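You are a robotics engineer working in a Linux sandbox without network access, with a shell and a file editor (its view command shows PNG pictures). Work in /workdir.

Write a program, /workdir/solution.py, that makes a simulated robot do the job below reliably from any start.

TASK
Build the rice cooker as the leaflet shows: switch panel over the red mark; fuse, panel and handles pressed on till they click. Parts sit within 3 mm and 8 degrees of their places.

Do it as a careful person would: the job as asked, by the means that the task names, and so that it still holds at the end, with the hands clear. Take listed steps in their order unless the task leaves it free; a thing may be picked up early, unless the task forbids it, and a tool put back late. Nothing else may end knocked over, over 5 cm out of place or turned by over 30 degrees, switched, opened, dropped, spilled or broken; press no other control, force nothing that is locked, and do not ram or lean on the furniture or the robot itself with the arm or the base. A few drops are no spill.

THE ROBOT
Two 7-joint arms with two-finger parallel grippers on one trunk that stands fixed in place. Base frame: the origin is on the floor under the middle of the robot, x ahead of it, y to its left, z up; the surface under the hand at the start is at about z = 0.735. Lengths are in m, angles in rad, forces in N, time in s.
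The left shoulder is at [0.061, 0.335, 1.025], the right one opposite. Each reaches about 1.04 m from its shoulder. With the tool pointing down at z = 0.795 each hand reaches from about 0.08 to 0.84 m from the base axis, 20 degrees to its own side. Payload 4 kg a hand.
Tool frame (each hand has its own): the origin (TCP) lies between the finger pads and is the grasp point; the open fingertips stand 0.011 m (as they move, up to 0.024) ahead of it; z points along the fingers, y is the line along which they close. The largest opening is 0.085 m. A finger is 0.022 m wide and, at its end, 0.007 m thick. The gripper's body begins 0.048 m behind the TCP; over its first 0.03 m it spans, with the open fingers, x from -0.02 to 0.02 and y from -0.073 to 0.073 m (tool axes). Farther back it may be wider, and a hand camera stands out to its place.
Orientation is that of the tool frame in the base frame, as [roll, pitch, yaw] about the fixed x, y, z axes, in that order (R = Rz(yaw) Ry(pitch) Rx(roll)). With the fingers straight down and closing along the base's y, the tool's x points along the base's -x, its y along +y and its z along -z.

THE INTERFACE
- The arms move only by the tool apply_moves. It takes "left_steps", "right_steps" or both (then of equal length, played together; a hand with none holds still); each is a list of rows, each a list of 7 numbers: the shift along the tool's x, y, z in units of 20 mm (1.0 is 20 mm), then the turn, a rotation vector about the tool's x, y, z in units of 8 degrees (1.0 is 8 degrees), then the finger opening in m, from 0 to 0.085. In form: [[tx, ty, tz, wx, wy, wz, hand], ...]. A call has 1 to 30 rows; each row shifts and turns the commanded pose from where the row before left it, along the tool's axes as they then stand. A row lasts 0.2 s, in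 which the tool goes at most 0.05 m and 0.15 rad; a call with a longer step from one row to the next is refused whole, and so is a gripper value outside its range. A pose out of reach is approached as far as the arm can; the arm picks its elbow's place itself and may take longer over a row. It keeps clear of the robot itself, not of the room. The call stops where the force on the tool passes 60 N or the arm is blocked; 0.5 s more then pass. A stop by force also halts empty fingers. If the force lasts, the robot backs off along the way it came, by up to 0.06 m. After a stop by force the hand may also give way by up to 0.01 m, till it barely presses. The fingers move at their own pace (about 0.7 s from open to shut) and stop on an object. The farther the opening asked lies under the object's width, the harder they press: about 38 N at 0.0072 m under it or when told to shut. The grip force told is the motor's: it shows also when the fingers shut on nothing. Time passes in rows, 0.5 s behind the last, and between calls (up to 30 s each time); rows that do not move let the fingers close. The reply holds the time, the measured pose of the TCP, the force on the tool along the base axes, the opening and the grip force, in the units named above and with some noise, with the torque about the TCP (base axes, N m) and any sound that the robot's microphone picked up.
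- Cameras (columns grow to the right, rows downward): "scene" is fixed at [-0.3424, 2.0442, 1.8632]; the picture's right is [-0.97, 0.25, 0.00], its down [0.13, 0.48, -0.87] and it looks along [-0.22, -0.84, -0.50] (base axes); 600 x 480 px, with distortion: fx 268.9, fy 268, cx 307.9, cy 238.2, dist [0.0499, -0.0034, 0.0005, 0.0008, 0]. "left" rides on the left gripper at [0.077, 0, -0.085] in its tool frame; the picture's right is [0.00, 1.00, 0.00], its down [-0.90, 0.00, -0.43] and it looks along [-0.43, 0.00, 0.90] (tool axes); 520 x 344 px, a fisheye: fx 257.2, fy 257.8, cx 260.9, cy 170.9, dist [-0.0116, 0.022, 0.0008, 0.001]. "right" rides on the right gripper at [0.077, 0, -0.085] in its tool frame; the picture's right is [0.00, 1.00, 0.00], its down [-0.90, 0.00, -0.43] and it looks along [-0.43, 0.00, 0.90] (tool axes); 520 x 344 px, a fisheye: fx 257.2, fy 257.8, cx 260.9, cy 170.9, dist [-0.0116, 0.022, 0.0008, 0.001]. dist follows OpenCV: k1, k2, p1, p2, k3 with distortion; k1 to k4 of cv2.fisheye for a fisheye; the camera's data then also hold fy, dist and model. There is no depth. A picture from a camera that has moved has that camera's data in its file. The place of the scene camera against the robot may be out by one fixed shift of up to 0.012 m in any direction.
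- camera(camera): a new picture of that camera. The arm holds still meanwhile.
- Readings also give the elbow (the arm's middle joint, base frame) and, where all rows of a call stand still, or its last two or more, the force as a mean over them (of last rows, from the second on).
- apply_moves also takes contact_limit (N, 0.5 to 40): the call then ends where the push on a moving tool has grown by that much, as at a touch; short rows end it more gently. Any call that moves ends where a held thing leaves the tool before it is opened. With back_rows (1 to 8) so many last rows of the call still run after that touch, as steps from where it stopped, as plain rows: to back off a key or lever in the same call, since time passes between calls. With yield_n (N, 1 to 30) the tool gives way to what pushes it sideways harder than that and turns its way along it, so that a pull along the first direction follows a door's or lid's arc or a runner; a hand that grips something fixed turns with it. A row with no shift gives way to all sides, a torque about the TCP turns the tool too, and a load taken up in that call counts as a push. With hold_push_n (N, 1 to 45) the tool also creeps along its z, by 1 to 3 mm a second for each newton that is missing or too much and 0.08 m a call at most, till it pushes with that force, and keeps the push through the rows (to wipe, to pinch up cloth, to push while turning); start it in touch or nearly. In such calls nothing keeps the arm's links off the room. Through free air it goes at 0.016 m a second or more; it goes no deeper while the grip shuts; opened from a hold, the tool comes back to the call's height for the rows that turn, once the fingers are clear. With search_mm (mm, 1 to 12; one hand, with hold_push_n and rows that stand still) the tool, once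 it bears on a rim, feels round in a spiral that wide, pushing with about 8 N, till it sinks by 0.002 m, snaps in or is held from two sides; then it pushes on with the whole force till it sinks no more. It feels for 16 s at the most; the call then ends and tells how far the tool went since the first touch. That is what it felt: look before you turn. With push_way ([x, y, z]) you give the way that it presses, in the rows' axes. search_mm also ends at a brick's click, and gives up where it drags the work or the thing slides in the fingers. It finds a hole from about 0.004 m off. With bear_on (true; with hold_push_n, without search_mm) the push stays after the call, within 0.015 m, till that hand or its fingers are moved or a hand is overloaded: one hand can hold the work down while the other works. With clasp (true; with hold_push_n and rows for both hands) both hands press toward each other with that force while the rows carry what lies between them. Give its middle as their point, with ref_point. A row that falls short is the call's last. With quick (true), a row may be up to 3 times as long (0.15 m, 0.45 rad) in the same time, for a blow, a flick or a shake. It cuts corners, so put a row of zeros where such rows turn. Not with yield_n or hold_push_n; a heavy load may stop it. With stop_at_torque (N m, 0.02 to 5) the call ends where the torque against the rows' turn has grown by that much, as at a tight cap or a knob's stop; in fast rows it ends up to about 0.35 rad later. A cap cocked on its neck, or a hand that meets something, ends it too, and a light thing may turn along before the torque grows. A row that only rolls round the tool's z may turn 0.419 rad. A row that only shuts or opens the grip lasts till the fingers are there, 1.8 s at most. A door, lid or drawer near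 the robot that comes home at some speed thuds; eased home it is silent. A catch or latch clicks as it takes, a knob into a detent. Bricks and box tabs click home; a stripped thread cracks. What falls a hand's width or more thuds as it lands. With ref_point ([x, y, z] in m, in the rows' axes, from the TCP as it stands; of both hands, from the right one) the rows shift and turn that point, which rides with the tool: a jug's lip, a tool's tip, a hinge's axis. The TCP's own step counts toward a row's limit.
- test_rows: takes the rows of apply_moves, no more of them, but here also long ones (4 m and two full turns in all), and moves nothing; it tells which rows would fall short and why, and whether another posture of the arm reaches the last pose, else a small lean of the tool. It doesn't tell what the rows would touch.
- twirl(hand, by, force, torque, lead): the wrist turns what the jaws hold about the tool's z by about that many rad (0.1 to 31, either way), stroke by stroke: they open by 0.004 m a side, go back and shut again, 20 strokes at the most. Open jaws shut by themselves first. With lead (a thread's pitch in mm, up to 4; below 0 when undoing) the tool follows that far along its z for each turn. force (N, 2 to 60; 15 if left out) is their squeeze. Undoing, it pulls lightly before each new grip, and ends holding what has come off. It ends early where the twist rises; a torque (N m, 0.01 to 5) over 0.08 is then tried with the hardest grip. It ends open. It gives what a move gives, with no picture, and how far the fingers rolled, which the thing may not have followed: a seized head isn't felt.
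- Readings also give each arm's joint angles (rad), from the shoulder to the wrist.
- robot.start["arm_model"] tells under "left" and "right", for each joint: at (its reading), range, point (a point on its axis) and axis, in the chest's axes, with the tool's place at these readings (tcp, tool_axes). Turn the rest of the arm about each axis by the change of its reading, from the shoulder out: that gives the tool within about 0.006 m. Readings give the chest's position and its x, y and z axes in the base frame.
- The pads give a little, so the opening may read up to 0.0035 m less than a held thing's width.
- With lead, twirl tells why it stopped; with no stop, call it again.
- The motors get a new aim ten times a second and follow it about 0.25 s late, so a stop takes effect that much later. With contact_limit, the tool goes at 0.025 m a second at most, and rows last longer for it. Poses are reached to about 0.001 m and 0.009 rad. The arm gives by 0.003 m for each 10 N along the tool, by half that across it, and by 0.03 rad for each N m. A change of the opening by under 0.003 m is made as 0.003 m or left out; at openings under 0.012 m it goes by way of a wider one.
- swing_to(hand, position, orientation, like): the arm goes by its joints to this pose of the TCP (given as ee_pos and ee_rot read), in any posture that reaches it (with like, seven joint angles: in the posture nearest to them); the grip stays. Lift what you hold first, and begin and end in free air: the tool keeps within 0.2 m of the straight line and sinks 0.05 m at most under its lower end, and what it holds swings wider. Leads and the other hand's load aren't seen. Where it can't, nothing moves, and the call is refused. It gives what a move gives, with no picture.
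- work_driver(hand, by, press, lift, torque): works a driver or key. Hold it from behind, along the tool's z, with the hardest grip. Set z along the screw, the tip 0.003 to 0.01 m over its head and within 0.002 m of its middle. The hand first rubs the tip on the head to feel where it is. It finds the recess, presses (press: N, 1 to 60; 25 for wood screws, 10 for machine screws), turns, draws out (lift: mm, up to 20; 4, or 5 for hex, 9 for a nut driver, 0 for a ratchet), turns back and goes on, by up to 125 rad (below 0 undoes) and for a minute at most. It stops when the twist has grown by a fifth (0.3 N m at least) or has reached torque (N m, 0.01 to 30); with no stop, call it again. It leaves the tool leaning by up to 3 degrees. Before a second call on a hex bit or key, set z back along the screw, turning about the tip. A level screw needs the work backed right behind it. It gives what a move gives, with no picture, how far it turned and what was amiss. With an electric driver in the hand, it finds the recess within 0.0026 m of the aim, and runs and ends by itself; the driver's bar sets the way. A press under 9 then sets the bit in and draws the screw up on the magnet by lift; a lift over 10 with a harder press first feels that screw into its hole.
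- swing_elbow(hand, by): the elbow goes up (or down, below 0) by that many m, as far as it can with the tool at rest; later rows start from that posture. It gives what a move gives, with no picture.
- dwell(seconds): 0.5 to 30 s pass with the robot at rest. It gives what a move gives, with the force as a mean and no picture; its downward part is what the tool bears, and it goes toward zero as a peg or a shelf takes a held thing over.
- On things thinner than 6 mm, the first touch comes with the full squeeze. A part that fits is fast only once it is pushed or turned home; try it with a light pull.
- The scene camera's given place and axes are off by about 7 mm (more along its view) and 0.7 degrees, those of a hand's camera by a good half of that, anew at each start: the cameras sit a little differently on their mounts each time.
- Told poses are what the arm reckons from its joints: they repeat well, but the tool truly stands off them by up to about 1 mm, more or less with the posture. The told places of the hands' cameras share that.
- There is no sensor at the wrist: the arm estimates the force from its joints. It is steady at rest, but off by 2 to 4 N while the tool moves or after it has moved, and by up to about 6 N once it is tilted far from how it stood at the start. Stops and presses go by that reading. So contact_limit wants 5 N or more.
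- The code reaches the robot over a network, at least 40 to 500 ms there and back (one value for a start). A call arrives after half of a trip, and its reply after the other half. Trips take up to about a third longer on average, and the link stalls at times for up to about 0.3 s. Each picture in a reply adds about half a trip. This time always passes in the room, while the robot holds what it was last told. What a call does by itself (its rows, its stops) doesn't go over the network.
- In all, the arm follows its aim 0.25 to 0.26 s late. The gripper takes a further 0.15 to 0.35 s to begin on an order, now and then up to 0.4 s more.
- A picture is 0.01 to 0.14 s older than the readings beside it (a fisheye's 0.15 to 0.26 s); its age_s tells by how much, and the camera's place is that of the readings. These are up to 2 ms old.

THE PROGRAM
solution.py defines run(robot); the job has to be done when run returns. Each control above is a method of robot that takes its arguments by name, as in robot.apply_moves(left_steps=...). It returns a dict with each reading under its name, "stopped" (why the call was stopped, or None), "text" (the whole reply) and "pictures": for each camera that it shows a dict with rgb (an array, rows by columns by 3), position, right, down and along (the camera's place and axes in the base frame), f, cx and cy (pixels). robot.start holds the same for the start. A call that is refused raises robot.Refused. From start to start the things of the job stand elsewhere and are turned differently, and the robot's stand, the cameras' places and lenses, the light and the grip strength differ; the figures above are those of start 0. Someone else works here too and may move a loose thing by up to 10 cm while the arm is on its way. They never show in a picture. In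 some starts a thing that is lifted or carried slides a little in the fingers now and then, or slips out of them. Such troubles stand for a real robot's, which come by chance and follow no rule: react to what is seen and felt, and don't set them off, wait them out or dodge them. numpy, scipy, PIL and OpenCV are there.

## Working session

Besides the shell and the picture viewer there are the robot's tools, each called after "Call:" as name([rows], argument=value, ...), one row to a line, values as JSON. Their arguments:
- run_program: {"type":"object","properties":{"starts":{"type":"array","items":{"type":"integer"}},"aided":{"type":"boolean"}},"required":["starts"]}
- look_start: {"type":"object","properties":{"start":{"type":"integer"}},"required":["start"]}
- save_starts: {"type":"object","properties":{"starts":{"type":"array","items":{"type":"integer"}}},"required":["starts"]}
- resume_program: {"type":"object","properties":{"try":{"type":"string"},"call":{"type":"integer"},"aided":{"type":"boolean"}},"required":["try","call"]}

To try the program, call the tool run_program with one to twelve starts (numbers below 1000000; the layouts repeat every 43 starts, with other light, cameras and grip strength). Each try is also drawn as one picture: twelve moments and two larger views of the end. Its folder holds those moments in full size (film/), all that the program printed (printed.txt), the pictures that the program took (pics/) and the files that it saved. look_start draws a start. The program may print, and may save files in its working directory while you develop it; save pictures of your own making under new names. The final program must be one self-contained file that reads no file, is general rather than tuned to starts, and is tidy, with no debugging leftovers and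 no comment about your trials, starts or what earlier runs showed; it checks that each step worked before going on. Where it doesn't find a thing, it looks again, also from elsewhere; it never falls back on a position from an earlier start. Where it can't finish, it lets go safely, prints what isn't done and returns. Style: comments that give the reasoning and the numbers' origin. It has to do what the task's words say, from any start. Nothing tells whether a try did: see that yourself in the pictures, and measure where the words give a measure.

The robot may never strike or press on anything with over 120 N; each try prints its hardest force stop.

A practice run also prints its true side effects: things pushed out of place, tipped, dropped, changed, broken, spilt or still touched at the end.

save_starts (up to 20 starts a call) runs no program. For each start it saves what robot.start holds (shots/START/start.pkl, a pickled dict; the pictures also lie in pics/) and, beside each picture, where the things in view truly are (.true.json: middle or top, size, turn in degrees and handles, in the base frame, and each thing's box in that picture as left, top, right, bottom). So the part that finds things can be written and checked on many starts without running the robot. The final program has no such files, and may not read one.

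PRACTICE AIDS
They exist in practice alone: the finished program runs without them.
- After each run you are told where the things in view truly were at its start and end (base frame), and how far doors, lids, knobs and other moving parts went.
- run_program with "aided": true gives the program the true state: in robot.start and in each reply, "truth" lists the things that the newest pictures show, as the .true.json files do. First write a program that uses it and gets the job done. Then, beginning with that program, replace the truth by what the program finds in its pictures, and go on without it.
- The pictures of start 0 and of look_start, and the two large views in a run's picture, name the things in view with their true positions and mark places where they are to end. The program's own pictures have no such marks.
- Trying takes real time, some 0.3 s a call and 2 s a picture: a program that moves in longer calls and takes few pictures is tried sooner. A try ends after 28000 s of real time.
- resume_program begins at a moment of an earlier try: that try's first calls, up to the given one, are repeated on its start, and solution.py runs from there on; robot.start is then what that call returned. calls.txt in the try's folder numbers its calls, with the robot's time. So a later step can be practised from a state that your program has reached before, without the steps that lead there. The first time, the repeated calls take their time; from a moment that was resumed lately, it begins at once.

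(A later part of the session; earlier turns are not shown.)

View /workdir/runs/051_start321/film.png

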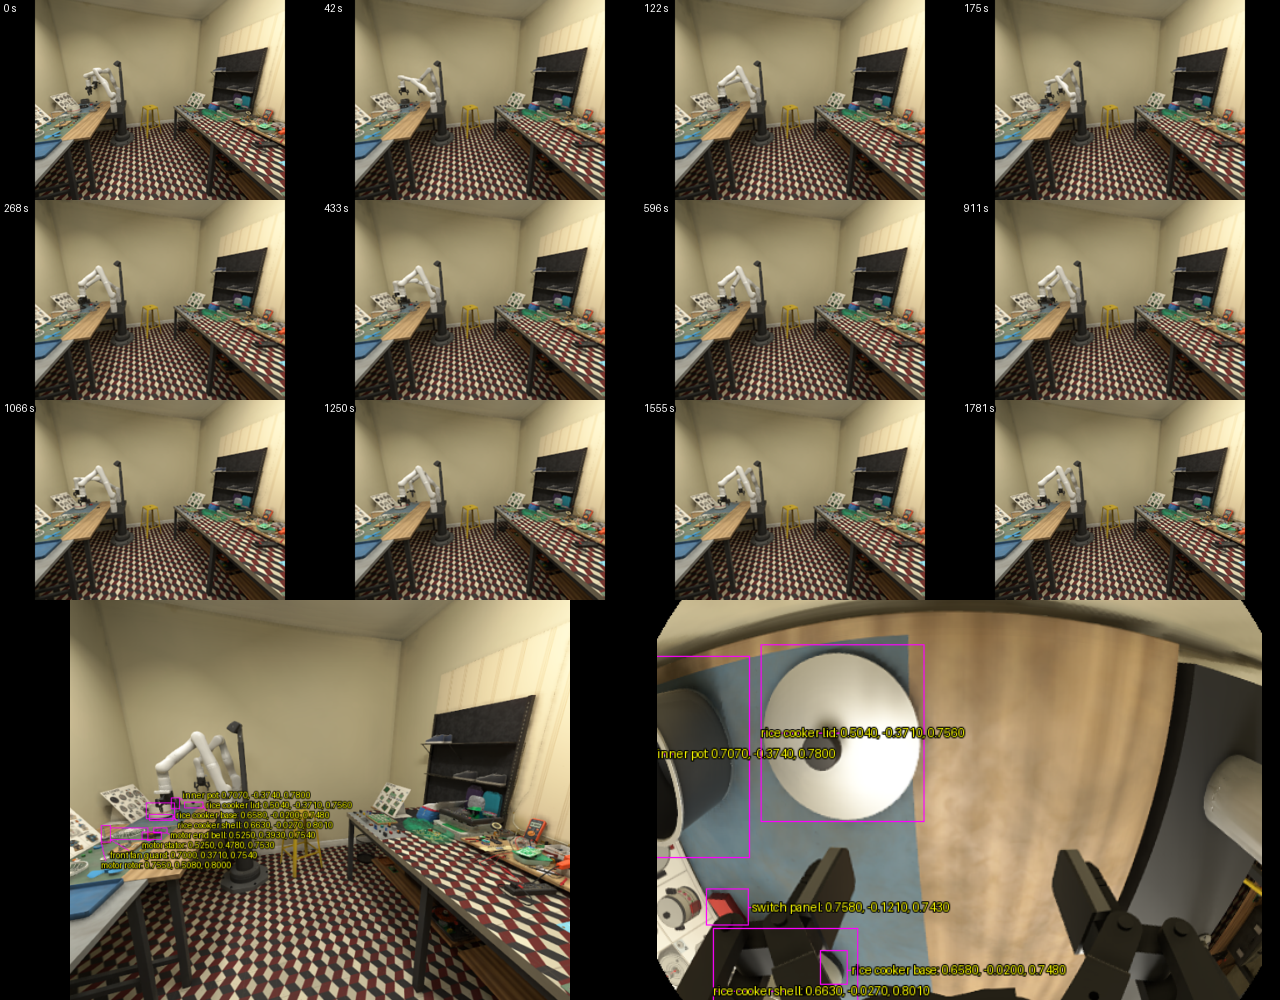

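```bash
cd /workdir && cat src/p4_plan.py
```

```text
# ---------------------------------------------------------------- ways through the room

WIDE_BERTH = 18 * MM    # kept from everything on the way over the bench
ELBOW = 52 * MM         # the arm's radius at its middle joint, rounded up
SPARE = 0.2             # rad that a plan leaves each joint short of its limit
OVER_ALL = 140 * MM     # the tool point's height at which the fingers clear the shell by as much


class Bench:
    """All that is known to stand on and around the bench."""

    def __init__(self, hands):
        self.hands, self.furniture, self.things = hands, [], []
        self.mat = self.corners = None                    # the mat's pose, and the area to search

    def furnish(self, mat):
        self.mat, self.corners = mat, mat[:2, 3] + np.array([(-0.42, -0.38), (0.25, 0.46)])
        self.furniture = [Thing(WALL, mat), Thing(NEXT_PLACE, mat), Thing(LEAFLET, mat @ LEAFLET_ON_MAT)]

    def besides(self, *things):
        return [thing for thing in self.things if thing not in things]

    def around(self, thing):
        return self.besides(thing) + self.furniture

    def loose(self, thing):
        """The other parts that are not built in."""
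        return [other for other in self.besides(thing) if not other.host and other.kind is not BASE]

    @contextmanager
    def without(self, things):
        """For planning: these things are gone meanwhile."""
        before, self.things = self.things, self.besides(*things)
        try:
            yield
        finally:
            self.things = before

    def above(self, x, y, z, heading):
        """A pose of the tool over the mat; from its middle in mm, heading in degrees."""
        return self.mat @ frame(np.array([x, y, z]) * MM, tool_axes(heading * DEG))

    def home(self, hand):
        """Where a hand waits while the other one works: aside, but far enough out that the
        upper arm does not stand upright, where the shoulder's joints line up."""
        return self.above(-200, 520, 170, -90) if hand.side == "left" else self.above(-225, -250, 170, 90)

    def gap(self, hand, poses, balls, ignore=None):
        """The least distance (up to 30 mm) of these balls, riding on the tool, from anything."""
        poses = np.array(poses)
        points = (balls[:, :3] @ poses[:, :3, :3].transpose(0, 2, 1) + poses[:, None, :3, 3]).reshape(-1, 3)
        radii = np.tile(balls[:, 3], len(poses))
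        idle = [Thing(IDLE_HAND, frame(self.home(other)[:3, 3]))
                for other in self.hands if other is not hand]
        least = min(30 * MM, (points[:, 2] - radii).min() - BENCH_Z)
        for thing in self.around(ignore) + idle:
            local = carry(inverse(thing.pose), points)
            near = np.maximum(thing.kind.low - local, local - thing.kind.high).max(1) - radii < least
            if near.any():
                # Parts may stand close to the wall, which is drawn 10 mm too near: it needs less berth.
                gap = (thing.distance(points[near]) - radii[near]).min()
                least = min(least, 6 * gap if thing.kind is WALL else gap)
        return least

    def follow(self, hand, angles, poses, spare=SPARE, berth=WIDE_BERTH):
        """The joint angles after these poses, or None if a joint or the wall is in the way."""
        if np.linalg.norm(hand.chain.wrist(np.array(poses)), axis=1).max() > STRETCH + 3 * MM:
            return None
        result = hand.chain.follow(angles, poses, spare)
        if result and self.furniture[0].distance(result[1]).min() > ELBOW + berth:
            return result[0]
        return None

    def way(self, hand, start, angles, goal, opening, load=None, hold=None, spare=SPARE, berth=WIDE_BERTH):
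        """Legs (up, over, down) as low as is safe, and the joint angles at their end; or None."""
        balls = hand_balls(opening)
        if load:
            balls = np.vstack([balls, np.c_[carry(hold, load.kind.skin), np.zeros(len(load.kind.skin))]])

        def clear(first, last, laps, margin):
            return self.gap(hand, [first] + glide(first, last, laps, 12 * MM), balls, load) >= margin

        def over(pose, level):
            """The pose at that level, drawn into reach and away from the wall."""
            pose = hand.chain.drawn_in(raised(pose, max(level - pose[2, 3], 0)))
            room = (self.furniture[0].distance(carry(pose, balls[:, :3])) - balls[:, 3]).min()
            return frame(max(4 * MM - room, 0) * self.mat[:3, 1]) @ pose

        def reached(first, last, laps):
            return [hand.chain.drawn_in(pose) for pose in glide(first, last, laps)]

        # The way up and the way down may come as close to things as their ends do.
        tight = min(0.5 * MM, self.gap(hand, [start, goal], balls, load) - 0.5 * MM)
        # A load is carried low, where a slip does least harm. An empty hand goes over the tallest
        # part, since someone may have moved it.
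        lowest = min(start[2, 3], goal[2, 3]) if load else BENCH_Z + OVER_ALL
        # From under one of the shell's ledges, the way leads aside before it leads up.
        exits = [frame((*polar(30 * MM, bearing), 0)) @ start for bearing in range(0, 360, 30)]
        roofed = load and not clear(start, raised(start, 60 * MM), 0, tight)
        out = max(exits, key=lambda pose: self.gap(hand, [pose], balls, load)) if roofed else start
        if not clear(start, out, 0, tight):
            return None
        for laps in (0, 1, -1):
            if self.follow(hand, angles, reached(start, goal, laps), spare, berth) is None:
                continue
            for level in np.arange(lowest, BENCH_Z + 0.36, 15 * MM):
                first, last = over(out, level), over(goal, level)
                if not (clear(first, last, laps, berth) and clear(out, first, 0, tight)
                        and clear(last, goal, 0, tight)):
                    continue
                legs = [glide(start, out), glide(out, first), reached(first, last, laps), glide(last, goal)]
                legs = [leg for leg, before in zip(legs, (start, out, first, last))
                        if not np.allclose(leg[-1], before, atol=1e-4)]
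                end = self.follow(hand, angles, sum(legs, [start]), spare, berth)
                if end is not None:
                    return legs, end
        return None


# ---------------------------------------------------------------- choosing hand and grip

ROOMY = 1.5             # the crowding of a hand that has 3.5 mm of room
HOVER = 45 * MM         # from this far above its grip the hand looks at a part once more
BACK = 120 * MM         # from this far behind the fingers come in for a push
PATIENCE = 100          # links of a chain of moves that are tried; each takes up to a second or so
Grip = namedtuple("Grip", "pose width opening cost")      # pose: the tool's, in the part's frame
Move = namedtuple("Move", "thing hand grip goal")
TURNED = [np.eye(3), ON_SIDE, ON_SIDE.T, ON_SIDE @ ON_SIDE]       # the rests that a part is turned to


def up_of(pose):
    """Which of its own axes points up."""
    axis = np.abs(pose[2, :3]).argmax()
    return tuple(np.sign(pose[2, axis]) * np.eye(3)[axis] + 0)


def levelled(pose):
    """The axes of a part that leans on something, once it lies flat."""
    up = pose[:3, :3] @ up_of(pose)
    return turn(unit(np.cross(up, Z)) * np.arccos(min(up[2], 1))) @ pose[:3, :3]


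def level_grips(kind, pinch, up):
    """Fingertip places, tool axes and costs for lifting a part and setting it down as it is.
    The hand leans only about the line along which the fingers close, so the pads stay flat."""
    heights, leans = kind.skin @ up, (0, 7, -7, 14, -14, 21, -21, 28, -28)
    for y, lean in itertools.product((pinch.direction, -pinch.direction), leans):
        z = -np.cos(lean * DEG) * up - np.sin(lean * DEG) * np.cross(y, up)
        # The leaning pad's lower corner goes as deep as the bite allows.
        lowest = max(heights.max() - kind.bite, heights.min() + 1.5 * MM)
        depth = heights.max() - lowest - PAD * abs(np.sin(lean * DEG))
        if depth > 2.5 * MM:
            # The pad's middle line crosses the pinch half way down the gripped stretch.
            crossing = pinch.point + (heights.max() - depth / 2 - pinch.point @ up) * up
            yield crossing - z * depth / 2 / (z @ up), y, z, pinch.cost + abs(lean) / 20


def tipping_grips(kind, pinch, up, up_after):
    """The same for a quarter turn: the hand leans by about half of it at either end."""
    for y, lean in itertools.product((pinch.direction, -pinch.direction), (35, 40, 45, 50, 55)):
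        z = -np.cos(lean * DEG) * up - np.sin(lean * DEG) * up_after
        lowest = [max((kind.skin @ axis).max() - 25 * MM, (kind.skin @ axis).min() + 1.5 * MM)
                  + PAD * abs(np.cross(y, z) @ axis) for axis in (up, up_after)]
        yield np.linalg.solve([up, up_after, y], [*lowest, pinch.point @ y]), y, z, 0


@cache
def grips(kind, up, up_after):
    """The grips for lifting a part with one of its axes up and setting it down with the same
    or the next one up."""
    up, up_after, found = np.array(up), np.array(up_after), []
    for pinch in kind.pinches:
        slant = max(abs(pinch.direction @ up), abs(pinch.direction @ up_after))
        if pinch.cost and abs((pinch.point - kind.middle) @ up) > 4.5 * MM:
            continue
        if slant < 0.1 and up @ up_after > 0.5:
            options = level_grips(kind, pinch, up)
        elif slant < 0.1 and up @ up_after > -0.5 and not pinch.cost:
            options = tipping_grips(kind, pinch, up, up_after)
        elif kind is POT and up @ Z > 0.5 < up_after @ Z:
            z = unit(np.cross(pinch.direction, np.cross(pinch.direction, Z)))
            options = [(pinch.point, side * pinch.direction, z, 0) for side in (1, -1)]
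        else:
            continue
        opening = min(pinch.width + kind.spare, OPEN)
        balls = hand_balls(opening)
        for tip, y, z, cost in options:
            pose = frame(tip - tip_ahead(pinch.width) * z, np.array([np.cross(y, z), y, z]).T)
            if (kind.distance(carry(pose, balls[:, :3])) - balls[:, 3]).min() > 1 * MM:
                found.append(Grip(pose, pinch.width, opening, cost))
    return found


@contextmanager
def supposing(thing, pose):
    """For planning: the thing stands at this pose meanwhile."""
    before, thing.pose = thing.pose, pose
    try:
        yield
    finally:
        thing.pose = before


class Planner:
    """Chooses the next move of a part: which hand, which grip, and where to."""

    def __init__(self, bench):
        self.bench, self.patience = bench, PATIENCE

    def crowding(self, hand, thing, pose, opening):
        """The cost of bringing the fingers straight down to this pose: nil with 8 mm of room."""
        balls = hand_balls(opening)
        if self.bench.gap(hand, [pose], balls, thing) < 0.5 * MM:
            return np.inf
        descent = [raised(pose, height * MM) for height in (6, 14, 24, 34, 45, 60, 80)]
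        gap = self.bench.gap(hand, descent, balls, thing)
        return np.inf if gap < 1.5 * MM else max(8 * MM - gap, 0) / (3 * MM)

    def blindness(self, thing, pose, grip):
        """The cost of a grip over which the camera cannot see a small part at this pose."""
        camera = carry(raised(pose @ grip.pose, HOVER), CAMERA)
        line = carry(pose, thing.kind.middle) - camera
        run = min(other.hit(camera, unit(line)[None])[0] for other in self.bench.besides(thing))
        # The last 12 mm may pass through the pin or the blade that takes the part.
        return 3 * (thing.kind not in LARGE and run < np.linalg.norm(line) - 12 * MM)

    def strain(self, hand, poses, hover):
        """The cost of the arm's posture over each of these poses: nil with 40 mm of leeway."""
        leeway = np.minimum(hand.chain.leeway(poses), hand.chain.leeway(raised(poses, hover)))
        return np.where(leeway > 4 * MM, np.maximum(1 - leeway / (40 * MM), 0), np.inf)

    def within_reach(self, thing, pose, spare, crowded=np.inf):
        """Whether a hand gets at the thing at this pose, less crowded than that, with the fingers
        so much wider apart than the thing."""
        return any(self.strain(hand, pose @ grip.pose, HOVER) < np.inf
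                   and self.crowding(hand, thing, pose @ grip.pose, min(grip.width + spare, OPEN)) < crowded
                   for grip in grips(thing.kind, up_of(pose), up_of(pose)) for hand in self.bench.hands)

    def liftable(self, thing, crowded=np.inf):
        return self.within_reach(thing, thing.pose, thing.kind.spare, crowded)

    def placeable(self, thing, seat):
        """Whether a hand gets at the seat, and no loose part lies under it or right beside it."""
        footprint = carry(seat, thing.kind.skin) * (1, 1, 0) + (BENCH_Z + 7 * MM) * Z
        return (all(other.distance(footprint).min() > 12 * MM for other in self.bench.loose(thing))
                and self.within_reach(thing, seat, thing.kind.release))

    def visit(self, hand, start, angles, end, hover, *held):
        """The joint angles after going over this pose, down to it and up again; or None."""
        above = raised(end, hover)
        way = self.bench.way(hand, start, angles, above, *held)
        return way and self.bench.follow(hand, way[1], glide(above, end) + glide(end, above))

    def moves(self, thing, goals, hover=HOVER, extra=0):
        """The moves that bring the thing to one of the goals in one grip: the best for each goal,
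        the cheapest first. Room and joints are checked only for those that come to the top.
        The goals have the same side up; extra is what each costs of itself."""
        options = grips(thing.kind, up_of(thing.pose), up_of(goals[0]))
        if not options:
            return
        picks = thing.pose @ np.array([grip.pose for grip in options])
        puts = np.array(goals)[:, None] @ np.array([grip.pose for grip in options])
        swings = np.array([apart(thing.pose, goal)[1] for goal in goals])
        queue = []
        for side, hand in enumerate(self.bench.hands):
            # Turning the part or the hand costs a little, so that of equal moves the plainest wins.
            costs = ((0.2 * swings + extra)[:, None] + self.strain(hand, puts, hover)
                     + [grip.cost + 0.1 * apart(hand.aim, pick)[1] for grip, pick in zip(options, picks)]
                     + self.strain(hand, picks, HOVER))
            queue += [(costs[goal, grip], False, side, goal, grip)
                      for goal, grip in np.argwhere(costs < np.inf)]
        heapq.heapify(queue)

        @cache
        def pick_crowding(hand, grip):
            return self.crowding(hand, thing, picks[grip], options[grip].opening)

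        @cache
        def lifted(hand, grip):
            return self.visit(hand, hand.aim, hand.angles, picks[grip], HOVER, options[grip].opening)

        done, failures = set(), 0
        while queue and failures < 40:
            cost, checked, side, goal, grip = heapq.heappop(queue)
            hand, put, width = self.bench.hands[side], puts[goal, grip], options[grip].width
            if goal in done or pick_crowding(hand, grip) == np.inf:
                continue
            if not checked:
                cost += (pick_crowding(hand, grip) + self.blindness(thing, thing.pose, options[grip])
                         + self.crowding(hand, thing, put, width + thing.kind.release)
                         + self.blindness(thing, goals[goal], options[grip]))
                if cost < np.inf:
                    heapq.heappush(queue, (cost, True, side, goal, grip))
            elif lifted(hand, grip) is not None:
                angles = self.visit(hand, raised(picks[grip], HOVER), lifted(hand, grip), put, hover,
                                    width, thing, inverse(options[grip].pose))
                home = self.bench.home(hand)
                if angles is not None and self.bench.way(hand, raised(put, hover), angles, home, width):
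                    done.add(goal)
                    yield Move(thing, hand, options[grip], goals[goal])
                else:
                    failures += 1

    def free_spots(self, thing):
        """Places on the bench with room around them, best where both hands reach well. The bench
        ends 437 mm before the mat's middle; small parts stay farther from there, as they may roll."""
        ahead = range(-320 if thing.kind in LARGE else -260, 121, 20)
        places = carry(self.bench.mat, patch(ahead, range(-280, 301, 20), [10]))
        size = thing.kind.high[0] if thing.kind in LARGE else thing.kind.reach
        rooms = {other: np.linalg.norm((places - other.middle)[:, :2], axis=1) - other.kind.high[0] - size
                 if other.kind in LARGE else other.distance(places) - size
                 for other in self.bench.around(thing)}
        room = np.min(list(rooms.values()), axis=0)
        # The hands want 70 mm around the base for their work.
        ease = np.min([left - 70 * MM * (other.kind is BASE and thing.kind in LARGE)
                       for other, left in rooms.items()], axis=0)
        far = np.max([np.linalg.norm(places - hand.chain.shoulder, axis=1)
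                      for hand in self.bench.hands], axis=0)
        worth = np.minimum(ease, 70 * MM) - 0.15 * far - 0.1 * np.linalg.norm(places - thing.middle, axis=1)
        spots = []
        for index in np.argsort(-worth):
            place = places[index, :2]
            if room[index] > 12 * MM and all(np.linalg.norm(place - spot) > 70 * MM for spot in spots):
                spots.append(place)
        return spots[:8]

    def set_downs(self, thing, rest):
        """Moves that lay the thing on a free spot, resting as given; the better spots first."""
        spots, headings = self.free_spots(thing), np.arange(0, 360, 30) * DEG
        goals = [resting(thing.kind, *spot, heading, rest) for spot in spots for heading in headings]
        if goals:
            yield from self.moves(thing, goals, extra=0.7 * np.arange(len(spots)).repeat(len(headings)))

    def chain(self, thing, seats, hover, shifts):
        """The first move of a chain that seats the thing: quarter turns until it is the right way
        up, with so many plain shifts among them, and then the move to the seat. Or None."""
        def turns_left(axes):
            return min(1 - np.dot(up_of(axes), up_of(seat)) for seat in seats)

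        start = thing.pose
        self.patience -= 1
        if turns_left(start) == 0 and shifts == 0:
            same_side_up = [seat for seat in seats if up_of(seat) == up_of(start)]
            return next(self.moves(thing, same_side_up, hover), None)
        options = [(rest, shifts) for rest in TURNED if turns_left(rest) == turns_left(start) - 1]
        if shifts:
            options.insert(0, (levelled(start), shifts - 1))
        for rest, shifts_left in options:
            for move in itertools.islice(self.set_downs(thing, rest), 14):
                if self.patience <= 0:
                    return None
                with supposing(thing, move.goal):
                    if self.chain(thing, seats, hover, shifts_left):
                        return move
        return None

    def clearing(self, thing, has_room):
        """A move that takes a loose part away, so that the thing comes to have room; or None."""
        def has_room_without(others):
            with self.bench.without(others):
                return has_room()

        hindrances = self.bench.loose(thing)
        if not has_room_without(hindrances):
            return None
        for other in list(hindrances):
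            rest = [hindrance for hindrance in hindrances if hindrance is not other]
            hindrances = rest if has_room_without(rest) else hindrances
        for other in hindrances:
            for move in itertools.islice(self.set_downs(other, levelled(other.pose)), 40):
                with supposing(other, move.goal):
                    if has_room_without([hindrance for hindrance in hindrances if hindrance is not other]):
                        return move
        return None

    def push(self, thing):
        """How shut fingers can push a hemmed-in part to where it is easily lifted: a hand and its
        poses along the bench; or None. The fingers' broad sides and the least lean come first."""
        points, middle = carry(thing.pose, thing.kind.skin), thing.middle
        leans = [0 * X] + [np.r_[polar(lean * DEG, toward), 0]
                           for lean in (15, 30, 42) for toward in range(0, 360, 45)]
        for length, bearing in itertools.product((50 * MM, 80 * MM, 110 * MM), range(0, 360, 20)):
            way = np.r_[polar(1, bearing), 0]
            track = np.vstack([points + share * length * way for share in np.arange(1, 11) / 10])
            if min(other.distance(track).min() for other in self.bench.around(thing)) < 0:
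                continue
            with supposing(thing, frame(length * way) @ thing.pose):
                if not self.liftable(thing, ROOMY):
                    continue
            behind = middle - (((middle - points) @ way).max() + PAD + 4 * MM) * way
            for lean, twist, hand in itertools.product(leans, (90, -90, 0, 180), self.bench.hands):
                axes = tool_axes((bearing + twist) * DEG, lean)
                tip = np.r_[behind[:2], BENCH_Z + 3 * MM + PAD * np.sin(np.linalg.norm(lean))]
                first = frame(tip - tip_ahead(0) * axes[:, 2], axes)
                poses = [first] + glide(first, frame((length + 8 * MM) * way) @ first, pace=10 * MM)
                # The fingers come and go along their own length, which takes them under a ledge.
                swept = np.array([[pose @ frame(-share * BACK * Z) for share in np.linspace(0, 1, 9)]
                                  for pose in poses])
                if (hand.chain.leeway(swept).min() > 4 * MM
                        and self.bench.gap(hand, swept[0], hand_balls(0)) > MM
                        and self.bench.gap(hand, np.vstack(swept), hand_balls(0), thing) > MM
                        and self.visit(hand, hand.aim, hand.angles, swept[0, -1], MM, 0) is not None):
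                    return hand, poses
        return None

    def next_move(self, thing, seats, hover):
        """Room is made first: at the seat, and where the thing lies."""
        for has_room in (lambda: self.placeable(thing, seats[0]), lambda: self.liftable(thing)):
            if not has_room():
                return self.clearing(thing, has_room)
        if thing.kind is LEVER and up_of(thing.pose)[0]:
            # No grip turns the switch arm off its edge; but it topples once it leans by over 20 degrees.
            return next(self.set_downs(thing, turn(-58 * DEG * up_of(thing.pose)[0] * Y)), None)
        for shifts in range(3):
            self.patience = PATIENCE
            move = self.chain(thing, seats, hover, shifts)
            if move:
                return move
        return self.clearing(thing, lambda: self.liftable(thing, ROOMY))
```

```bash
cd /workdir && grep -n "SEAT\|SHIFT\|looking again\|still base\|still shell\|found\|push clear" runs/051_start321/dev.txt | cut -c1-200 | head -70; sed -n 262,460p src/p5_job.py
```

```text
1:   still shell [   0.92 1452.  ]
2:   still base [   0.88 1519.  ]
13:[46] t=124 ceramic post SEAT left w15 [ 525. -108.  746.] h-90 l0 -> [615. -55. 743.] h-93 l0
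19:the base is not where it was; looking again
20:   still shell [   0.84 1088.  ]
21:   still base [   0.04 1636.  ]
36:  found base 0.88 [657. -20. 748.] [0. 0. 1.]
37:[94] t=208 ceramic post SEAT right w15 [769.   7. 746.] h45 l21 -> [630.  13. 743.] h69 l21
46:[118] t=282 ceramic post SEAT right w15 [ 525. -109.  746.] h75 l0 -> [642. -59. 743.] h69 l0
55:[142] t=345 ceramic post SEAT right w15 [ 633. -252.  746.] h90 l7 -> [698. -12. 743.] h54 l7
86:[212] t=515 thermal fuse SEAT left w12 [500.  34. 743.] h-179 l7 -> [672.  22. 743.] h-141 l7
97:[240] t=572 switch arm SEAT right w9 [ 485. -237.  739.] h-108 l0 -> [657. -20. 743.] h130 l0
106:[265] t=625 sensor spring SEAT right w16 [454. -49. 741.] h135 l0 -> [658. -19. 751.] h129 l0
115:[289] t=668 heating plate SEAT right w52 [406. 179. 744.] h127 l0 -> [658. -19. 755.] h114 l0
129:[321] t=727 pot sensor SEAT left w25 [ 356. -172.  743.] h-90 l7 -> [657. -18. 768.] h-81 l7
138:   still shell [   0.89 1480.  ]
144:  [367] still base 0.90/2225 d[-0.2 -0.1  0. ] r[0. 0. 0.] | t-e [ 0.5 -0.3  0. ] tilt 0
181:[405] t=911 shell SEAT left w5 [676. 163. 785.] h-28 l0 -> [658. -20. 751.] h99 l0
197:[440] t=986 side handle SEAT right w46 [ 467. -137.  743.] h72 l14 -> [730.  39. 821.] h-141 l14
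216:[481] t=1067 side handle SEAT right w46 [370.  27. 743.] h-81 l0 -> [582. -79. 821.] h-142 l0
236:  push clear right [ 519. -227.  762.] [ 577. -227.  762.] [ 0. -0.  0.]
238:no grip could bring the switch panel to its seat; looking again
239:  [552] still shell 0.82/1577 d[0.5 0.6 0. ] r[ 0.   0.  -0.1] | t-e [-0.8 -0.   0. ] tilt 0
244:  found switch panel 0.95 [ 613. -229.  743.] [0. 1. 0.]
266:  push clear right [ 574. -229.  762.] [ 632. -229.  762.] [ 0. -0.  0.]
268:no grip could bring the switch panel to its seat; looking again
269:  [607] still shell 0.86/1269 d[1.  0.5 0. ] r[ 0.   0.  -0.2] | t-e [-0.8  0.2  0. ] tilt 0
274:  found switch panel 0.92 [ 668. -230.  743.] [0. 1. 0.]
289:  push clear right [ 629. -231.  762.] [ 687. -231.  762.] [ 0. -0.  0.]
291:no grip could bring the switch panel to its seat; looking again
292:  [653] still shell 0.71/1583 d[0.2 0.6 0. ] r[0.  0.  0.1] | t-e [-0.7 -0.1  0. ] tilt 0
297:  found switch panel 0.80 [ 722. -230.  743.] [0. 1. 0.]
319:  push clear right [ 683. -230.  762.] [ 741. -230.  762.] [ 0. -0.  0.]
321:no grip could bring the switch panel to its seat; looking again
322:  [709] still shell 0.84/1315 d[0.9 0.7 0. ] r[ 0.   0.  -0.1] | t-e [-0.7 -0.1  0. ] tilt 0
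327:  found switch panel 0.92 [ 777. -231.  743.] [0. 1. 0.]
342:  push clear right [ 780. -274.  764.] [ 760. -158.  764.] [-11. -11.   0.]
344:no grip could bring the switch panel to its seat; looking again
345:  [755] still shell 0.85/1597 d[0.5 0.7 0. ] r[ 0.   0.  -0.1] | t-e [-0.5 -0.2  0. ] tilt 0
350:  found switch panel 0.96 [ 758. -121.  743.] [0. 1. 0.]
365:no grip could bring the switch panel to its seat; looking again
366:  [799] still shell 0.83/1388 d[0.5 0.2 0. ] r[ 0.  0. -0.] | t-e [-0.5  0.4  0. ] tilt 0
377:no grip could bring the switch panel to its seat; looking again
                        and self.bench.gap(hand, [tool], hand_balls(OPEN)) > 10 * MM
                        and self.bench.way(hand, hand.aim, hand.angles, tool, OPEN)):
                    return self.approach(hand, tool, OPEN)
        return None

    def look_down(self, thing, heading):
        """A picture from above with all of a large thing's rim in it; or None."""
        for hand, aside in itertools.product((self.right, self.left), (0, 30, -30, 60, -60)):
            axes = tool_axes((heading + aside) * DEG)
            tool = frame(carry(thing.pose, thing.kind.high * Z) + axes @ (-20 * MM, 0, -90 * MM), axes)
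            if hand.chain.leeway(tool) > 0 and self.bench.way(hand, hand.aim, hand.angles, tool, OPEN):
                return self.approach(hand, tool, OPEN)
        return None

    def read_faces(self, thing):
        """Look at a block from the sides that may bear its marks until it is clear how it lies.
        If it stays unclear, the likelier pose stands."""
        normals = [side * thing.pose[:3, :3] @ mark.normal for mark in thing.kind.marks for side in (1, -1)]
        sightings = []
        for normal in sorted(normals, key=lambda normal: (abs(normal[2]) > 0.5, normal[0])):
            shot = None if thing.faces_known else self.look_at(thing, normal)
            if shot:
                self.locate(thing, shot)
                sightings.append((shot, thing.middle))
                thing.faces_known = read_faces(thing, sightings, self.around(thing)) > 0.5
                print("  faces", thing.faces_known, faces_truth(thing))  #dev

    def locate(self, thing, shot):
        """Fit a loose thing to a close picture."""
        before, others = thing.pose, self.around(thing)
        fit = settle(thing, [shot], others, 8 * MM, 8 * DEG)
        if apart(thing.pose, before)[0] > 5 * MM:         # the best fit may lie farther on
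            fit = settle(thing, [shot], others, 12 * MM, 20 * DEG)
        note("loose", thing, fit, before, shot)  #dev
        if fit.count < PLENTY / 2:                        # a neighbour hides it
            thing.pose = before
        elif not borne_out(thing, fit, [shot], others):
            thing.pose = before
            raise Trouble(f"the {thing.kind.name} is not where it was")

    def refit_host(self, host, shot, screens=()):
        """Fit the part that takes the next one; it slides easily on the mat."""
        before, shifts = host.pose, np.linspace(-12, 12, 21) * MM
        fit = refit(host, [shot], [*self.around(host), *screens], HOST_DOUBT,
                    {0: shifts, 1: shifts, 5: np.linspace(-6, 6, 9) * DEG})
        note("host", host, fit, before, shot)  #dev
        # With few samples, it takes three in four to rule out chance.
        if fit.share < (CONVINCING if fit.count > PLENTY else 0.75) or fit.count < PLENTY / 2:
            host.pose = before
            if fit.count > PLENTY:                        # else the load hides it
                raise Trouble(f"the {host.kind.name} is not where it was")

    def refit_load(self, hand, shot):
        """A large or long load may have swung or slid in its grip. A small one is mostly hidden
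        by the fingers, but they centre it."""
        thing, axes = hand.load, shot.tool[:3, :3]
        before = thing.pose = shot.tool @ hand.hold
        if thing.kind not in LARGE + [PANEL]:
            note("load", thing, refine([thing], [shot], self.around(thing), np.r_[0, 0.7 * MM, 0, 0, 0, 0.7 * DEG], axes, reaches=(3, 2, 1.5)), before, shot, axes)  #dev
            thing.pose = before  #dev
            return
        spans = {2: np.arange(-2, 11) * MM, 4: np.arange(-9, 10, 3) * DEG,
                 5: [0] if thing.kind.round else np.arange(-10, 11, 2) * DEG}
        doubt = np.r_[1.5 * MM, 1 * MM, 1.5 * MM, 2 * DEG, 2 * DEG, 1 * DEG]
        fit = refit(thing, [shot], self.around(thing), doubt, spans, axes)
        if fit.share < CERTAIN:                           # a wide swing about the fingertips
            thing.pose, swings = before, np.arange(-16, 17, 2) * DEG
            fit = refit(thing, [shot], self.around(thing), doubt, {2: spans[2], 3: swings, 4: swings[::2]},
                        axes, carry(shot.tool, tip_ahead(hand.width) * Z))
        note("load", thing, fit, before, shot, axes)  #dev
        if fit.share < CONVINCING or fit.count < PLENTY / 2:
            thing.pose = before
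            if fit.count >= PLENTY / 2:                   # else the fingers hide it
                raise Trouble(f"the {thing.kind.name} is not in the fingers as it was taken")
        hand.hold = inverse(shot.tool) @ thing.pose

    def slide(self, hand, shot):
        """How far the load seems to have slid down between the pads; 1 mm is within the error."""
        thing, held = hand.load, shot.tool @ hand.hold
        with supposing(thing, held):
            sweep(thing, [shot], self.around(thing), {2: np.arange(0, -thing.kind.bite - MM / 2, -MM)})
            print("  slide", round((held[2, 3] - thing.pose[2, 3]) / MM))  #dev
            length = held[2, 3] - thing.pose[2, 3]
        return length if length > 1.5 * MM else 0

    def sits(self, thing, host, seat, shot):
        """Whether the picture shows the thing in its seat. Seen at a slant, a part that has stayed
        too high seems shifted as well."""
        self.refit_host(host, shot)
        thing.pose = host.pose @ seat
        doubt = np.r_[2 * MM, 2 * MM, 0, 0, 0, 0 if thing.kind.round else 3 * DEG]
        shifts, swings = np.linspace(-6, 6, 11) * MM, np.linspace(-15, 15, 13) * DEG
        fit = refit(thing, [shot], self.around(thing), doubt,
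                    {0: shifts, 1: shifts, 5: [0] if thing.kind.round else swings})
        note("seat", thing, fit, host.pose @ seat, shot)  #dev
        off, twist = apart(thing.pose, host.pose @ seat)
        if only_look_alike(thing, [shot], self.around(thing)):
            thing.faces_known = False
            return False
        seen = fit.share > CERTAIN
        if thing.kind is SPRING:
            seen = fit.share > CONVINCING and on_its_pin(thing, shot)
        return seen and off < SEATED and twist < 5 * DEG

    # ------------------------------------------------------------ taking and giving

    def take(self, move):
        """Look, grip and lift. The fingers are asked 8 mm too far, which gives their full force."""
        thing, hand, grip = move.thing, move.hand, move.grip
        self.locate(thing, self.approach(hand, raised(thing.pose @ grip.pose, HOVER), grip.opening))
        pick = thing.pose @ grip.pose
        if self.bench.gap(hand, [pick], hand_balls(grip.opening), thing) < -2 * MM:
            raise Trouble(f"the {thing.kind.name} lies too near its neighbour for this grip")
        hand.ease_to(raised(pick, 30 * MM))
        hand.sink_to(pick[2, 3], 3 * MM)
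        if hand.pose[2, 3] > pick[2, 3] + 3.5 * MM:       # nearer, they have only grazed the bench
            raise Trouble(f"the fingers met something over the {thing.kind.name}")
        hand.grip(grip.width - 8 * MM)
        hand.width, hand.origin = grip.width, thing.pose
        if not hand.holds():
            raise Trouble(f"the fingers did not close on the {thing.kind.name}")
        self.handled.add(thing.kind)
        thing.faces_known = not thing.kind.marks          # wherever it ends, they are read anew
        hand.load, hand.hold = thing, inverse(hand.pose) @ raised(thing.pose, GIVE)
        hand.hold[1, 3] -= (hand.hold @ grip.pose)[1, 3]  # the fingers have centred it
        hand.ease_to(raised(pick, 20 * MM), 4 * MM)
        self.refit_load(hand, hand.look())

    def let_go(self, hand):
        """The fingers open just enough, and fully only once they are clear of everything."""
        thing, hand.load = hand.load, None
        hand.grip(hand.opening + thing.kind.release)
        closing = hand.aim[:3, 1]                         # the fingers rise along their pads
        hand.ease_to(frame(HOVER * unit(Z - closing * closing[2])) @ hand.aim)
        if self.bench.gap(hand, [hand.aim], hand_balls(OPEN), thing) > 5 * MM:
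            hand.grip(OPEN)

    def lower(self, hand, goal):
        """Lower the load slowly, so that the parts' chamfers have time to guide it.
        Returns how far it stays above the goal."""
        height = (goal @ inverse(hand.hold))[2, 3]
        hand.sink_to(height - GIVE, 1.1 * MM)
        print("  lower", round((hand.pose[2, 3] - height) / MM, 1), bool(hand.stopped))  #dev
        return hand.pose[2, 3] - height

    def set_down(self, hand, goal):
        thing = hand.load
        self.travel(hand, raised(goal @ inverse(hand.hold), HOVER))
        hand.play([hand.aim] * 2)
        self.refit_load(hand, hand.look())
        hand.ease_to(raised(goal @ inverse(hand.hold), 14 * MM))
        self.lower(hand, goal)
        self.let_go(hand)
        if np.abs(goal[2, :3]).max() < np.cos(20 * DEG):
            self.bench.things.remove(thing)
            raise Trouble(f"the {thing.kind.name} had to be toppled")
        thing.pose = goal
        self.locate(thing, hand.look())

    def shift(self, move):
        """Carry a part to another place on the bench."""
        tell(move, False)  #dev
        self.take(move)
        self.set_down(move.hand, move.goal)

    def push_clear(self, thing):
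        """Push a part that no grip gets at into the open. It turns on the way, so it has to be
        looked for afterwards."""
        hand, poses = self.planner.push(thing) or (None, None)
        if hand:
            print("  push clear", hand.side, np.round(poses[0][:3, 3] / MM), np.round(poses[-1][:3, 3] / MM), np.round(heading_and_lean(poses[0])[1] / DEG))  #dev
            self.approach(hand, poses[0] @ frame(-BACK * Z), 0)
            with suppress(Trouble):
                hand.ease_to(poses[0])
                hand.play(poses, feeling=True)
            hand.ease_to(hand.aim @ frame(-BACK * Z))

    def insert(self, hand, step, host, seat):
        """Line the load up over its seat and lower it until it is home. The chamfers are too
        blunt to guide a gripped part, so where it stays on the rim it is lifted and tried aside."""
        def over_seat(height):
            return raised(host.pose @ seat @ inverse(hand.hold), step.drop + height)

        # The panel comes down 3 mm from the shell: if it had swung, its foot would catch the rim.
        if step.kind is PANEL:
            self.travel(hand, hand.chain.drawn_in(over_seat(SHELL.high[2] + WIDE_BERTH)))
            hand.play([hand.aim] * 2)
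            self.refit_load(hand, hand.look())
        self.travel(hand, over_seat(step.hover))
        hand.clicked = False
        for trials in TRIALS:
            hand.ease_to(over_seat(step.hover))
            shot = hand.look()
            self.refit_load(hand, shot)
            self.refit_host(host, shot)
            slide = 0 if trials is TRIALS[0] else self.slide(hand, shot)
            height = step.hover - 4 * MM
            for trial in trials:
                hand.ease_to(frame(hand.aim[:3, :2] @ trial * (1, 1, 0)) @ over_seat(height))
```

```bash
cd /workdir && cat jl.py; cat src/p3_arm.py; ls t9*.py t100.py; cat t100.py
```

```text
from dl import *
class Fake:
    def __init__(s,start): s.start=start
def job_at(run,st,call):
    d=glob.glob(f'/workdir/runs/{run:03d}_start{st}')[0]
    S=pickle.load(open(d+'/snaps.pkl','rb'));L,shots=load(run,st)
    ks=[k for k in S if k<=call];snap=S[max(ks) if ks else min(S)]
    job=Job(Fake(snap['start']));job.bench.furnish(snap['mat']);job.rounds=snap['rounds']
    job.bench.things[:]=[Thing(KINDS[t[0]],t[1]) for t in snap['things']]
    for kind in (BASE,SHELL,None):
        for thing,(_,pose,host,step,known) in zip(job.bench.things,snap['things']):
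            if kind in (None,thing.kind):
                thing.host=None if host is None else job.bench.things[host]
                thing.pose,thing.step,thing.faces_known=pose,None if step is None else STEPS[step],known
    r=next(r for n,k,r in L[call::-1] if 'left_ee_pos' in r and 'left_joint angles' in r)
    for h,v in zip(job.hands,snap['hands']):
        h.eye.error,h.eye.gain=v[2],v[3];h.read({'stopped':None,**r});h.aim=h.pose
    for s in shots: s.eye=job.left.eye if s.side=='left' else job.right.eye
    return job,L,shots


# ---------------------------------------------------------------- arms

OPEN = 85 * MM
STRETCH = 0.725         # shoulder to wrist: 10 mm short of a straight arm
FOLDED = 0.315          # the same with the elbow 0.2 rad short of its limit
PACE, TURNING = 45 * MM, 0.14                 # a row may take 50 mm and 0.15 rad
TOUCH = 6               # N: the least contact that the arm tells from its own motion
SPRINGINESS = 0.7 * MM  # for each newton: read off as a push is taken back step by step
SAG = 0.85 * MM         # the cameras' heights show the tool this much under its reading
FINGERS_DOWN = np.diag([-1.0, 1, -1])


def tool_axes(heading, lean=(0, 0, 0)):
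    """Fingers down with the camera facing along the heading, then leant by a level turn."""
    return turn(lean) @ turn(heading * Z) @ FINGERS_DOWN


def heading_and_lean(pose):
    hinge = np.cross(-Z, pose[:3, 2])
    lean = unit(hinge) * np.arctan2(np.linalg.norm(hinge), -pose[2, 2])
    level = turn(-lean) @ pose[:3, :3] @ FINGERS_DOWN
    return np.arctan2(level[1, 0], level[0, 0]), lean


def glide(start, end, laps=0, pace=PACE):
    """Poses, one a row, on the straight line; laps adds whole turns to the shortest turn."""
    (heading, lean), (last_heading, last_lean) = heading_and_lean(start), heading_and_lean(end)
    swing = (last_heading - heading + np.pi) % (2 * np.pi) - np.pi + 2 * np.pi * laps
    shift, tip = end[:3, 3] - start[:3, 3], last_lean - lean
    count = 1 + int(max(np.linalg.norm(shift) / pace, (abs(swing) + np.linalg.norm(tip)) / TURNING))
    return [frame(start[:3, 3] + share * shift, tool_axes(heading + share * swing, lean + share * tip))
            for share in np.arange(1, count + 1) / count]


class Chain:
    """The joints of one arm, from the robot's own model of it."""

    def __init__(self, model, chest):
        self.zero, self.limits = np.array(model["at"]), np.array(model["range"])
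        self.axes = unit(np.array(model["axis"]) @ chest[:3, :3].T)
        self.points = carry(chest, np.array(model["point"]))
        self.tool = chest @ frame(
            model["tcp"], Rotation.from_matrix(np.transpose(model["tool_axes"])).as_matrix())
        self.shoulder = self.points[1]
        self.upper_arm, self.forearm = np.linalg.norm(self.points[[3, 5]] - self.points[[1, 3]], axis=1)

    def forward(self, angles):
        """The tool's pose, and a point and the direction of each joint's axis."""
        rotation, shift, points, axes = np.eye(3), np.zeros(3), [], []
        for axis, point, change in zip(self.axes, self.points, angles - self.zero):
            points.append(rotation @ point + shift)
            axes.append(rotation @ axis)
            rotation = rotation @ turn(axis * change)
            shift = points[-1] - rotation @ point
        return frame(shift, rotation) @ self.tool, np.array(points), np.array(axes)

    def follow(self, angles, poses, spare):
        """The joint angles and elbow places on the way through these poses, or None where a
        joint gets nearer to its limit than spare. Like the robot, it moves the joints least."""
        # A straight wrist loses a way of turning, so it keeps to the side that it is bent to.
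        limits = self.limits.copy()
        limits[5, int(angles[5] < 0)] = 0
        least = np.minimum(limits[:, 0] + spare, angles - 0.01)
        most = np.maximum(limits[:, 1] - spare, angles + 0.01)
        elbows = []
        for pose in poses:
            for _ in range(2):
                tool, points, axes = self.forward(angles)
                miss = np.r_[pose[:3, 3] - tool[:3, 3],
                             cv2.Rodrigues(pose[:3, :3] @ tool[:3, :3].T)[0][:, 0]]
                rates = np.c_[np.cross(axes, tool[:3, 3] - points), axes]
                angles = angles + rates @ np.linalg.solve(rates.T @ rates + 1e-4 * np.eye(6), miss)
            if np.any(angles < least) or np.any(angles > most):
                return None
            elbows.append(points[3])
        return angles, np.array(elbows)

    def wrist(self, poses):
        """The way from the shoulder to the wrist."""
        return poses[..., :3, 3] - WRIST * poses[..., :3, 2] - self.shoulder

    def leeway(self, poses):
        """How far the arm, elbow up, is from too straight or too folded at each of these poses.
        The wrist's bend has to lie between 0.3 and 1.85 rad; a radian of it counts as 0.15 m."""
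        along, length = unit(self.wrist(poses)), np.linalg.norm(self.wrist(poses), axis=-1)
        droop = np.arccos(np.clip((self.forearm ** 2 + length ** 2 - self.upper_arm ** 2)
                                  / (2 * self.forearm * length), -1, 1))[..., None]
        forearm = np.cos(droop) * along - np.sin(droop) * unit(Z - along * along[..., 2:])
        bend = np.arccos(np.clip((forearm * poses[..., :3, 2]).sum(-1), -1, 1))
        margins = STRETCH - length, length - FOLDED, 0.15 * (bend - 0.3), 0.15 * (1.85 - bend)
        return np.min(margins, axis=0)

    def drawn_in(self, pose):
        """The pose, shifted level toward the shoulder as far as is needed to reach it."""
        out = self.wrist(pose)
        excess = np.linalg.norm(out[:2]) - np.sqrt(max(STRETCH ** 2 - out[2] ** 2, 0))
        return frame(-max(excess, 0) * unit(out * (1, 1, 0))) @ pose


class Hand:
    """One arm with its gripper and camera."""

    def __init__(self, robot, side):
        self.robot, self.side, self.eye = robot, side, Eye()
        start = robot.start
        self.chain = Chain(start["arm_model"][side],
                           frame(start["chest position"], np.transpose(start["chest axes"])))
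        # What it carries, that thing's pose in the tool, its width there, and where it was taken.
        self.load = self.hold = self.width = self.origin = None
        self.clicked = False
        self.read(start)
        self.aim, self.asked = self.pose, OPEN
        self.look(start)

    def read(self, reply):
        def own(name):
            return np.array(reply[f"{self.side}_{name}"])

        self.pose = frame(own("ee_pos"), Rotation.from_euler("xyz", own("ee_rot")).as_matrix())
        self.angles, self.opening = own("joint angles"), float(own("opening"))
        self.stopped = reply["stopped"]
        self.clicked |= any(sound in reply.get("heard", "") for sound in ("snap", "click"))
        if self.load:
            self.load.pose = self.pose @ self.hold

    def _send(self, poses, **options):
        """One call that goes through the poses, one a row."""
        rows = []
        for before, after in zip([self.aim] + poses, poses):
            step = inverse(before) @ after
            rows.append([*(step[:3, 3] / (20 * MM)).tolist(),
                         *(turn_vector(step[:3, :3]) / (8 * DEG)).tolist(), float(self.asked)])
        self.read(self.robot.apply_moves(**{f"{self.side}_steps": rows}, **options))
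        self.aim = self.pose if self.stopped else poses[-1]
        if self.load and not self.holds():                # a grip that has given way may take again
            self.opening = float(self.robot.dwell(seconds=2)[f"{self.side}_opening"])
        if self.load and not self.holds():
            raise Trouble(f"the {self.load.kind.name} has slipped out of the fingers")

    def holds(self):
        """Whether the fingers stand as far apart as their load is wide, less what the pads give."""
        return abs(self.opening - self.width) < 3 * MM

    def play(self, poses, feeling=False):
        """Go through the poses in free air; feeling, it goes slowly and stops at a light touch."""
        for first in range(0, len(poses), 30):
            self._send(poses[first:first + 30], **{"contact_limit": 2 * TOUCH} if feeling else {})
            if self.stopped:
                raise Trouble(f"the {self.side} hand was {self.stopped}")
            # Rows count from the commanded pose, which the arm trails by up to 0.5 mm. So the
            # aim is kept by reckoning, and only drawn toward the readings.
            trail = self.pose[:3, 3] - self.aim[:3, 3]
            trust = 1 if feeling or np.linalg.norm(trail) > 1.5 * MM else 0.25
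            twist = turn_vector(self.pose[:3, :3] @ self.aim[:3, :3].T)
            self.aim = nudged(self.aim, trust * np.r_[trail, twist], np.eye(3), self.aim[:3, 3])

    def ease_to(self, pose, pace=8 * MM):
        """A slow straight move with two rows of rest, that ends within 0.3 mm."""
        self.play(glide(self.aim, pose, pace=pace) + [pose, pose])

    def sink_to(self, height, pace):
        """Go straight down to this height, or to the first touch; it ends without pressing.
        Feeling moves come out up to 5 % long or short, so each stretch starts from the reading."""
        line = self.aim
        while True:
            poses = glide(self.aim, raised(line, height - line[2, 3]), pace=pace)
            self._send(poses[:30], contact_limit=TOUCH)
            self.aim = raised(line, self.pose[2, 3] - line[2, 3])
            if self.stopped:
                return
            if len(poses) <= 30:
                break
        if self.pose[2, 3] > height + MM:
            self._send([raised(self.aim, self.pose[2, 3] - height - 0.5 * MM)])
            self.aim = raised(line, self.pose[2, 3] - line[2, 3])

    def push(self, force, goal):
        """Press straight down with this force and, once it bears, shift the aim level to the goal.
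        The push lasts after the call: the aim then lies under the tool by the arm's give."""
        aside = (goal - self.aim)[:3, 3] * (1, 1, 0)
        poses = [frame(share * aside) @ self.aim for share in np.clip(np.arange(-1, 9) / 4, 0, 1)]
        self._send(poses, hold_push_n=force, push_way=(-self.aim[2, :3]).tolist())
        if not self.stopped:
            self.aim = raised(self.aim, self.pose[2, 3] - force * SPRINGINESS - self.aim[2, 3])

    def grip(self, opening):
        self.asked = np.clip(opening, 0, OPEN)
        self._send([self.aim] * 2)

    def lift_elbow(self, allowed=60 * MM):
        """The elbow creeps sideways from move to move; at its highest it is clear of the wall."""
        elbow, wrist = self.chain.forward(self.angles)[1][[3, 5]] - self.chain.shoulder
        if abs(elbow @ unit(np.cross(wrist, Z))) > allowed:
            self.read(self.robot.swing_elbow(hand=self.side, by=0.2))
            self.aim = self.pose

    def plain_posture(self):
        """Shoulder and wrist can each be bent the other way, with the joints on either side of the
        bend half a turn on. Of these postures, the one that keeps them far from their limits."""
        angles = self.angles.copy()
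        shoulder, wrist = angles[:3], angles[4:]
        for joints, twisted in ((shoulder, np.abs(shoulder[::2]).sum() > np.pi), (wrist, wrist[1] < 0)):
            if twisted:
                joints[:] = joints * (1, -1, 1) - np.sign(joints) * (np.pi, 0, np.pi)
        return angles

    def untwist(self):
        """Swing into the plain posture, with the fingers down."""
        axes = Rotation.from_matrix(tool_axes(heading_and_lean(self.aim)[0]))
        self.read(self.robot.swing_to(hand=self.side, position=self.aim[:3, 3].tolist(),
                                      orientation=axes.as_euler("xyz").tolist(),
                                      like=self.plain_posture().tolist()))
        self.aim = self.pose

    def look(self, reply=None):
        picture = (reply or self.robot.camera(camera=self.side))["pictures"][self.side]
        self.shot = Shot(picture, self.eye, raised(self.pose, -SAG), self.opening)
        return self.shot

    def imagine(self, tool):
        """The camera as it would stand at another pose, to tell what would be in sight there."""
        return Shot(self.shot.picture, self.eye, tool, OPEN)
t100.py
t9.py
t90.py
t91.py
t92.py
t93.py
t94.py
t95.py
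t96.py
t97.py
t98.py
t99.py
from jl import *
import os
S={}
for d in sorted(glob.glob('runs/0[2-9]?_*')):
    if not os.path.exists(d+'/log.pkl'): continue
    st=int(d.split('start')[1])
    if st in S: continue
    L=pickle.load(open(d+'/log.pkl','rb'))
    if L[0][2].get('time_s',0)>0: continue
    S[st]=L[0][2]
for f in glob.glob('shots/*/start.pkl'):
    st=int(f.split('/')[1]); S.setdefault(st,pickle.load(open(f,'rb')))
pickle.dump(S,open('/tmp/starts.pkl','wb'))
print(len(S))
for s in('left','right'):
    P=np.array([r[s+'_ee_pos'] for r in S.values()]); A=np.array([r[s+'_joint angles'] for r in S.values()])
    print(s,np.percentile(P,[0,5,50,95,100],axis=0).round(3).T.tolist()); print(np.percentile(A,[0,2,50,98,100],axis=0).round(2).T.tolist())
    print(np.percentile([Rotation.from_euler('xyz',r[s+'_ee_rot']).as_matrix()[2,2] for r in S.values()],[0,100]))
C=np.array([r['chest position'] for r in S.values()]);print(C.min(0),C.max(0))
M={}
for st,r in sorted(S.items()):
    job=Job(Fake(r)); m=find_mat([h.shot for h in job.hands])
    M.setdefault(st%43,[]).append((st,None if m is None else (*np.round(m[:2,3]*1000).astype(int).tolist(),round(np.degrees(np.arctan2(m[1,0],m[0,0]))))))
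for k,v in sorted(M.items()):
    vals=np.array([x for _,x in v if x]); med=np.median(vals,0)
    bad=[(st,x) for st,x in v if x is None or np.abs(np.array(x)-med).max()>15 or abs(x[2])>2]
    print(k,len(v),med,bad)
```

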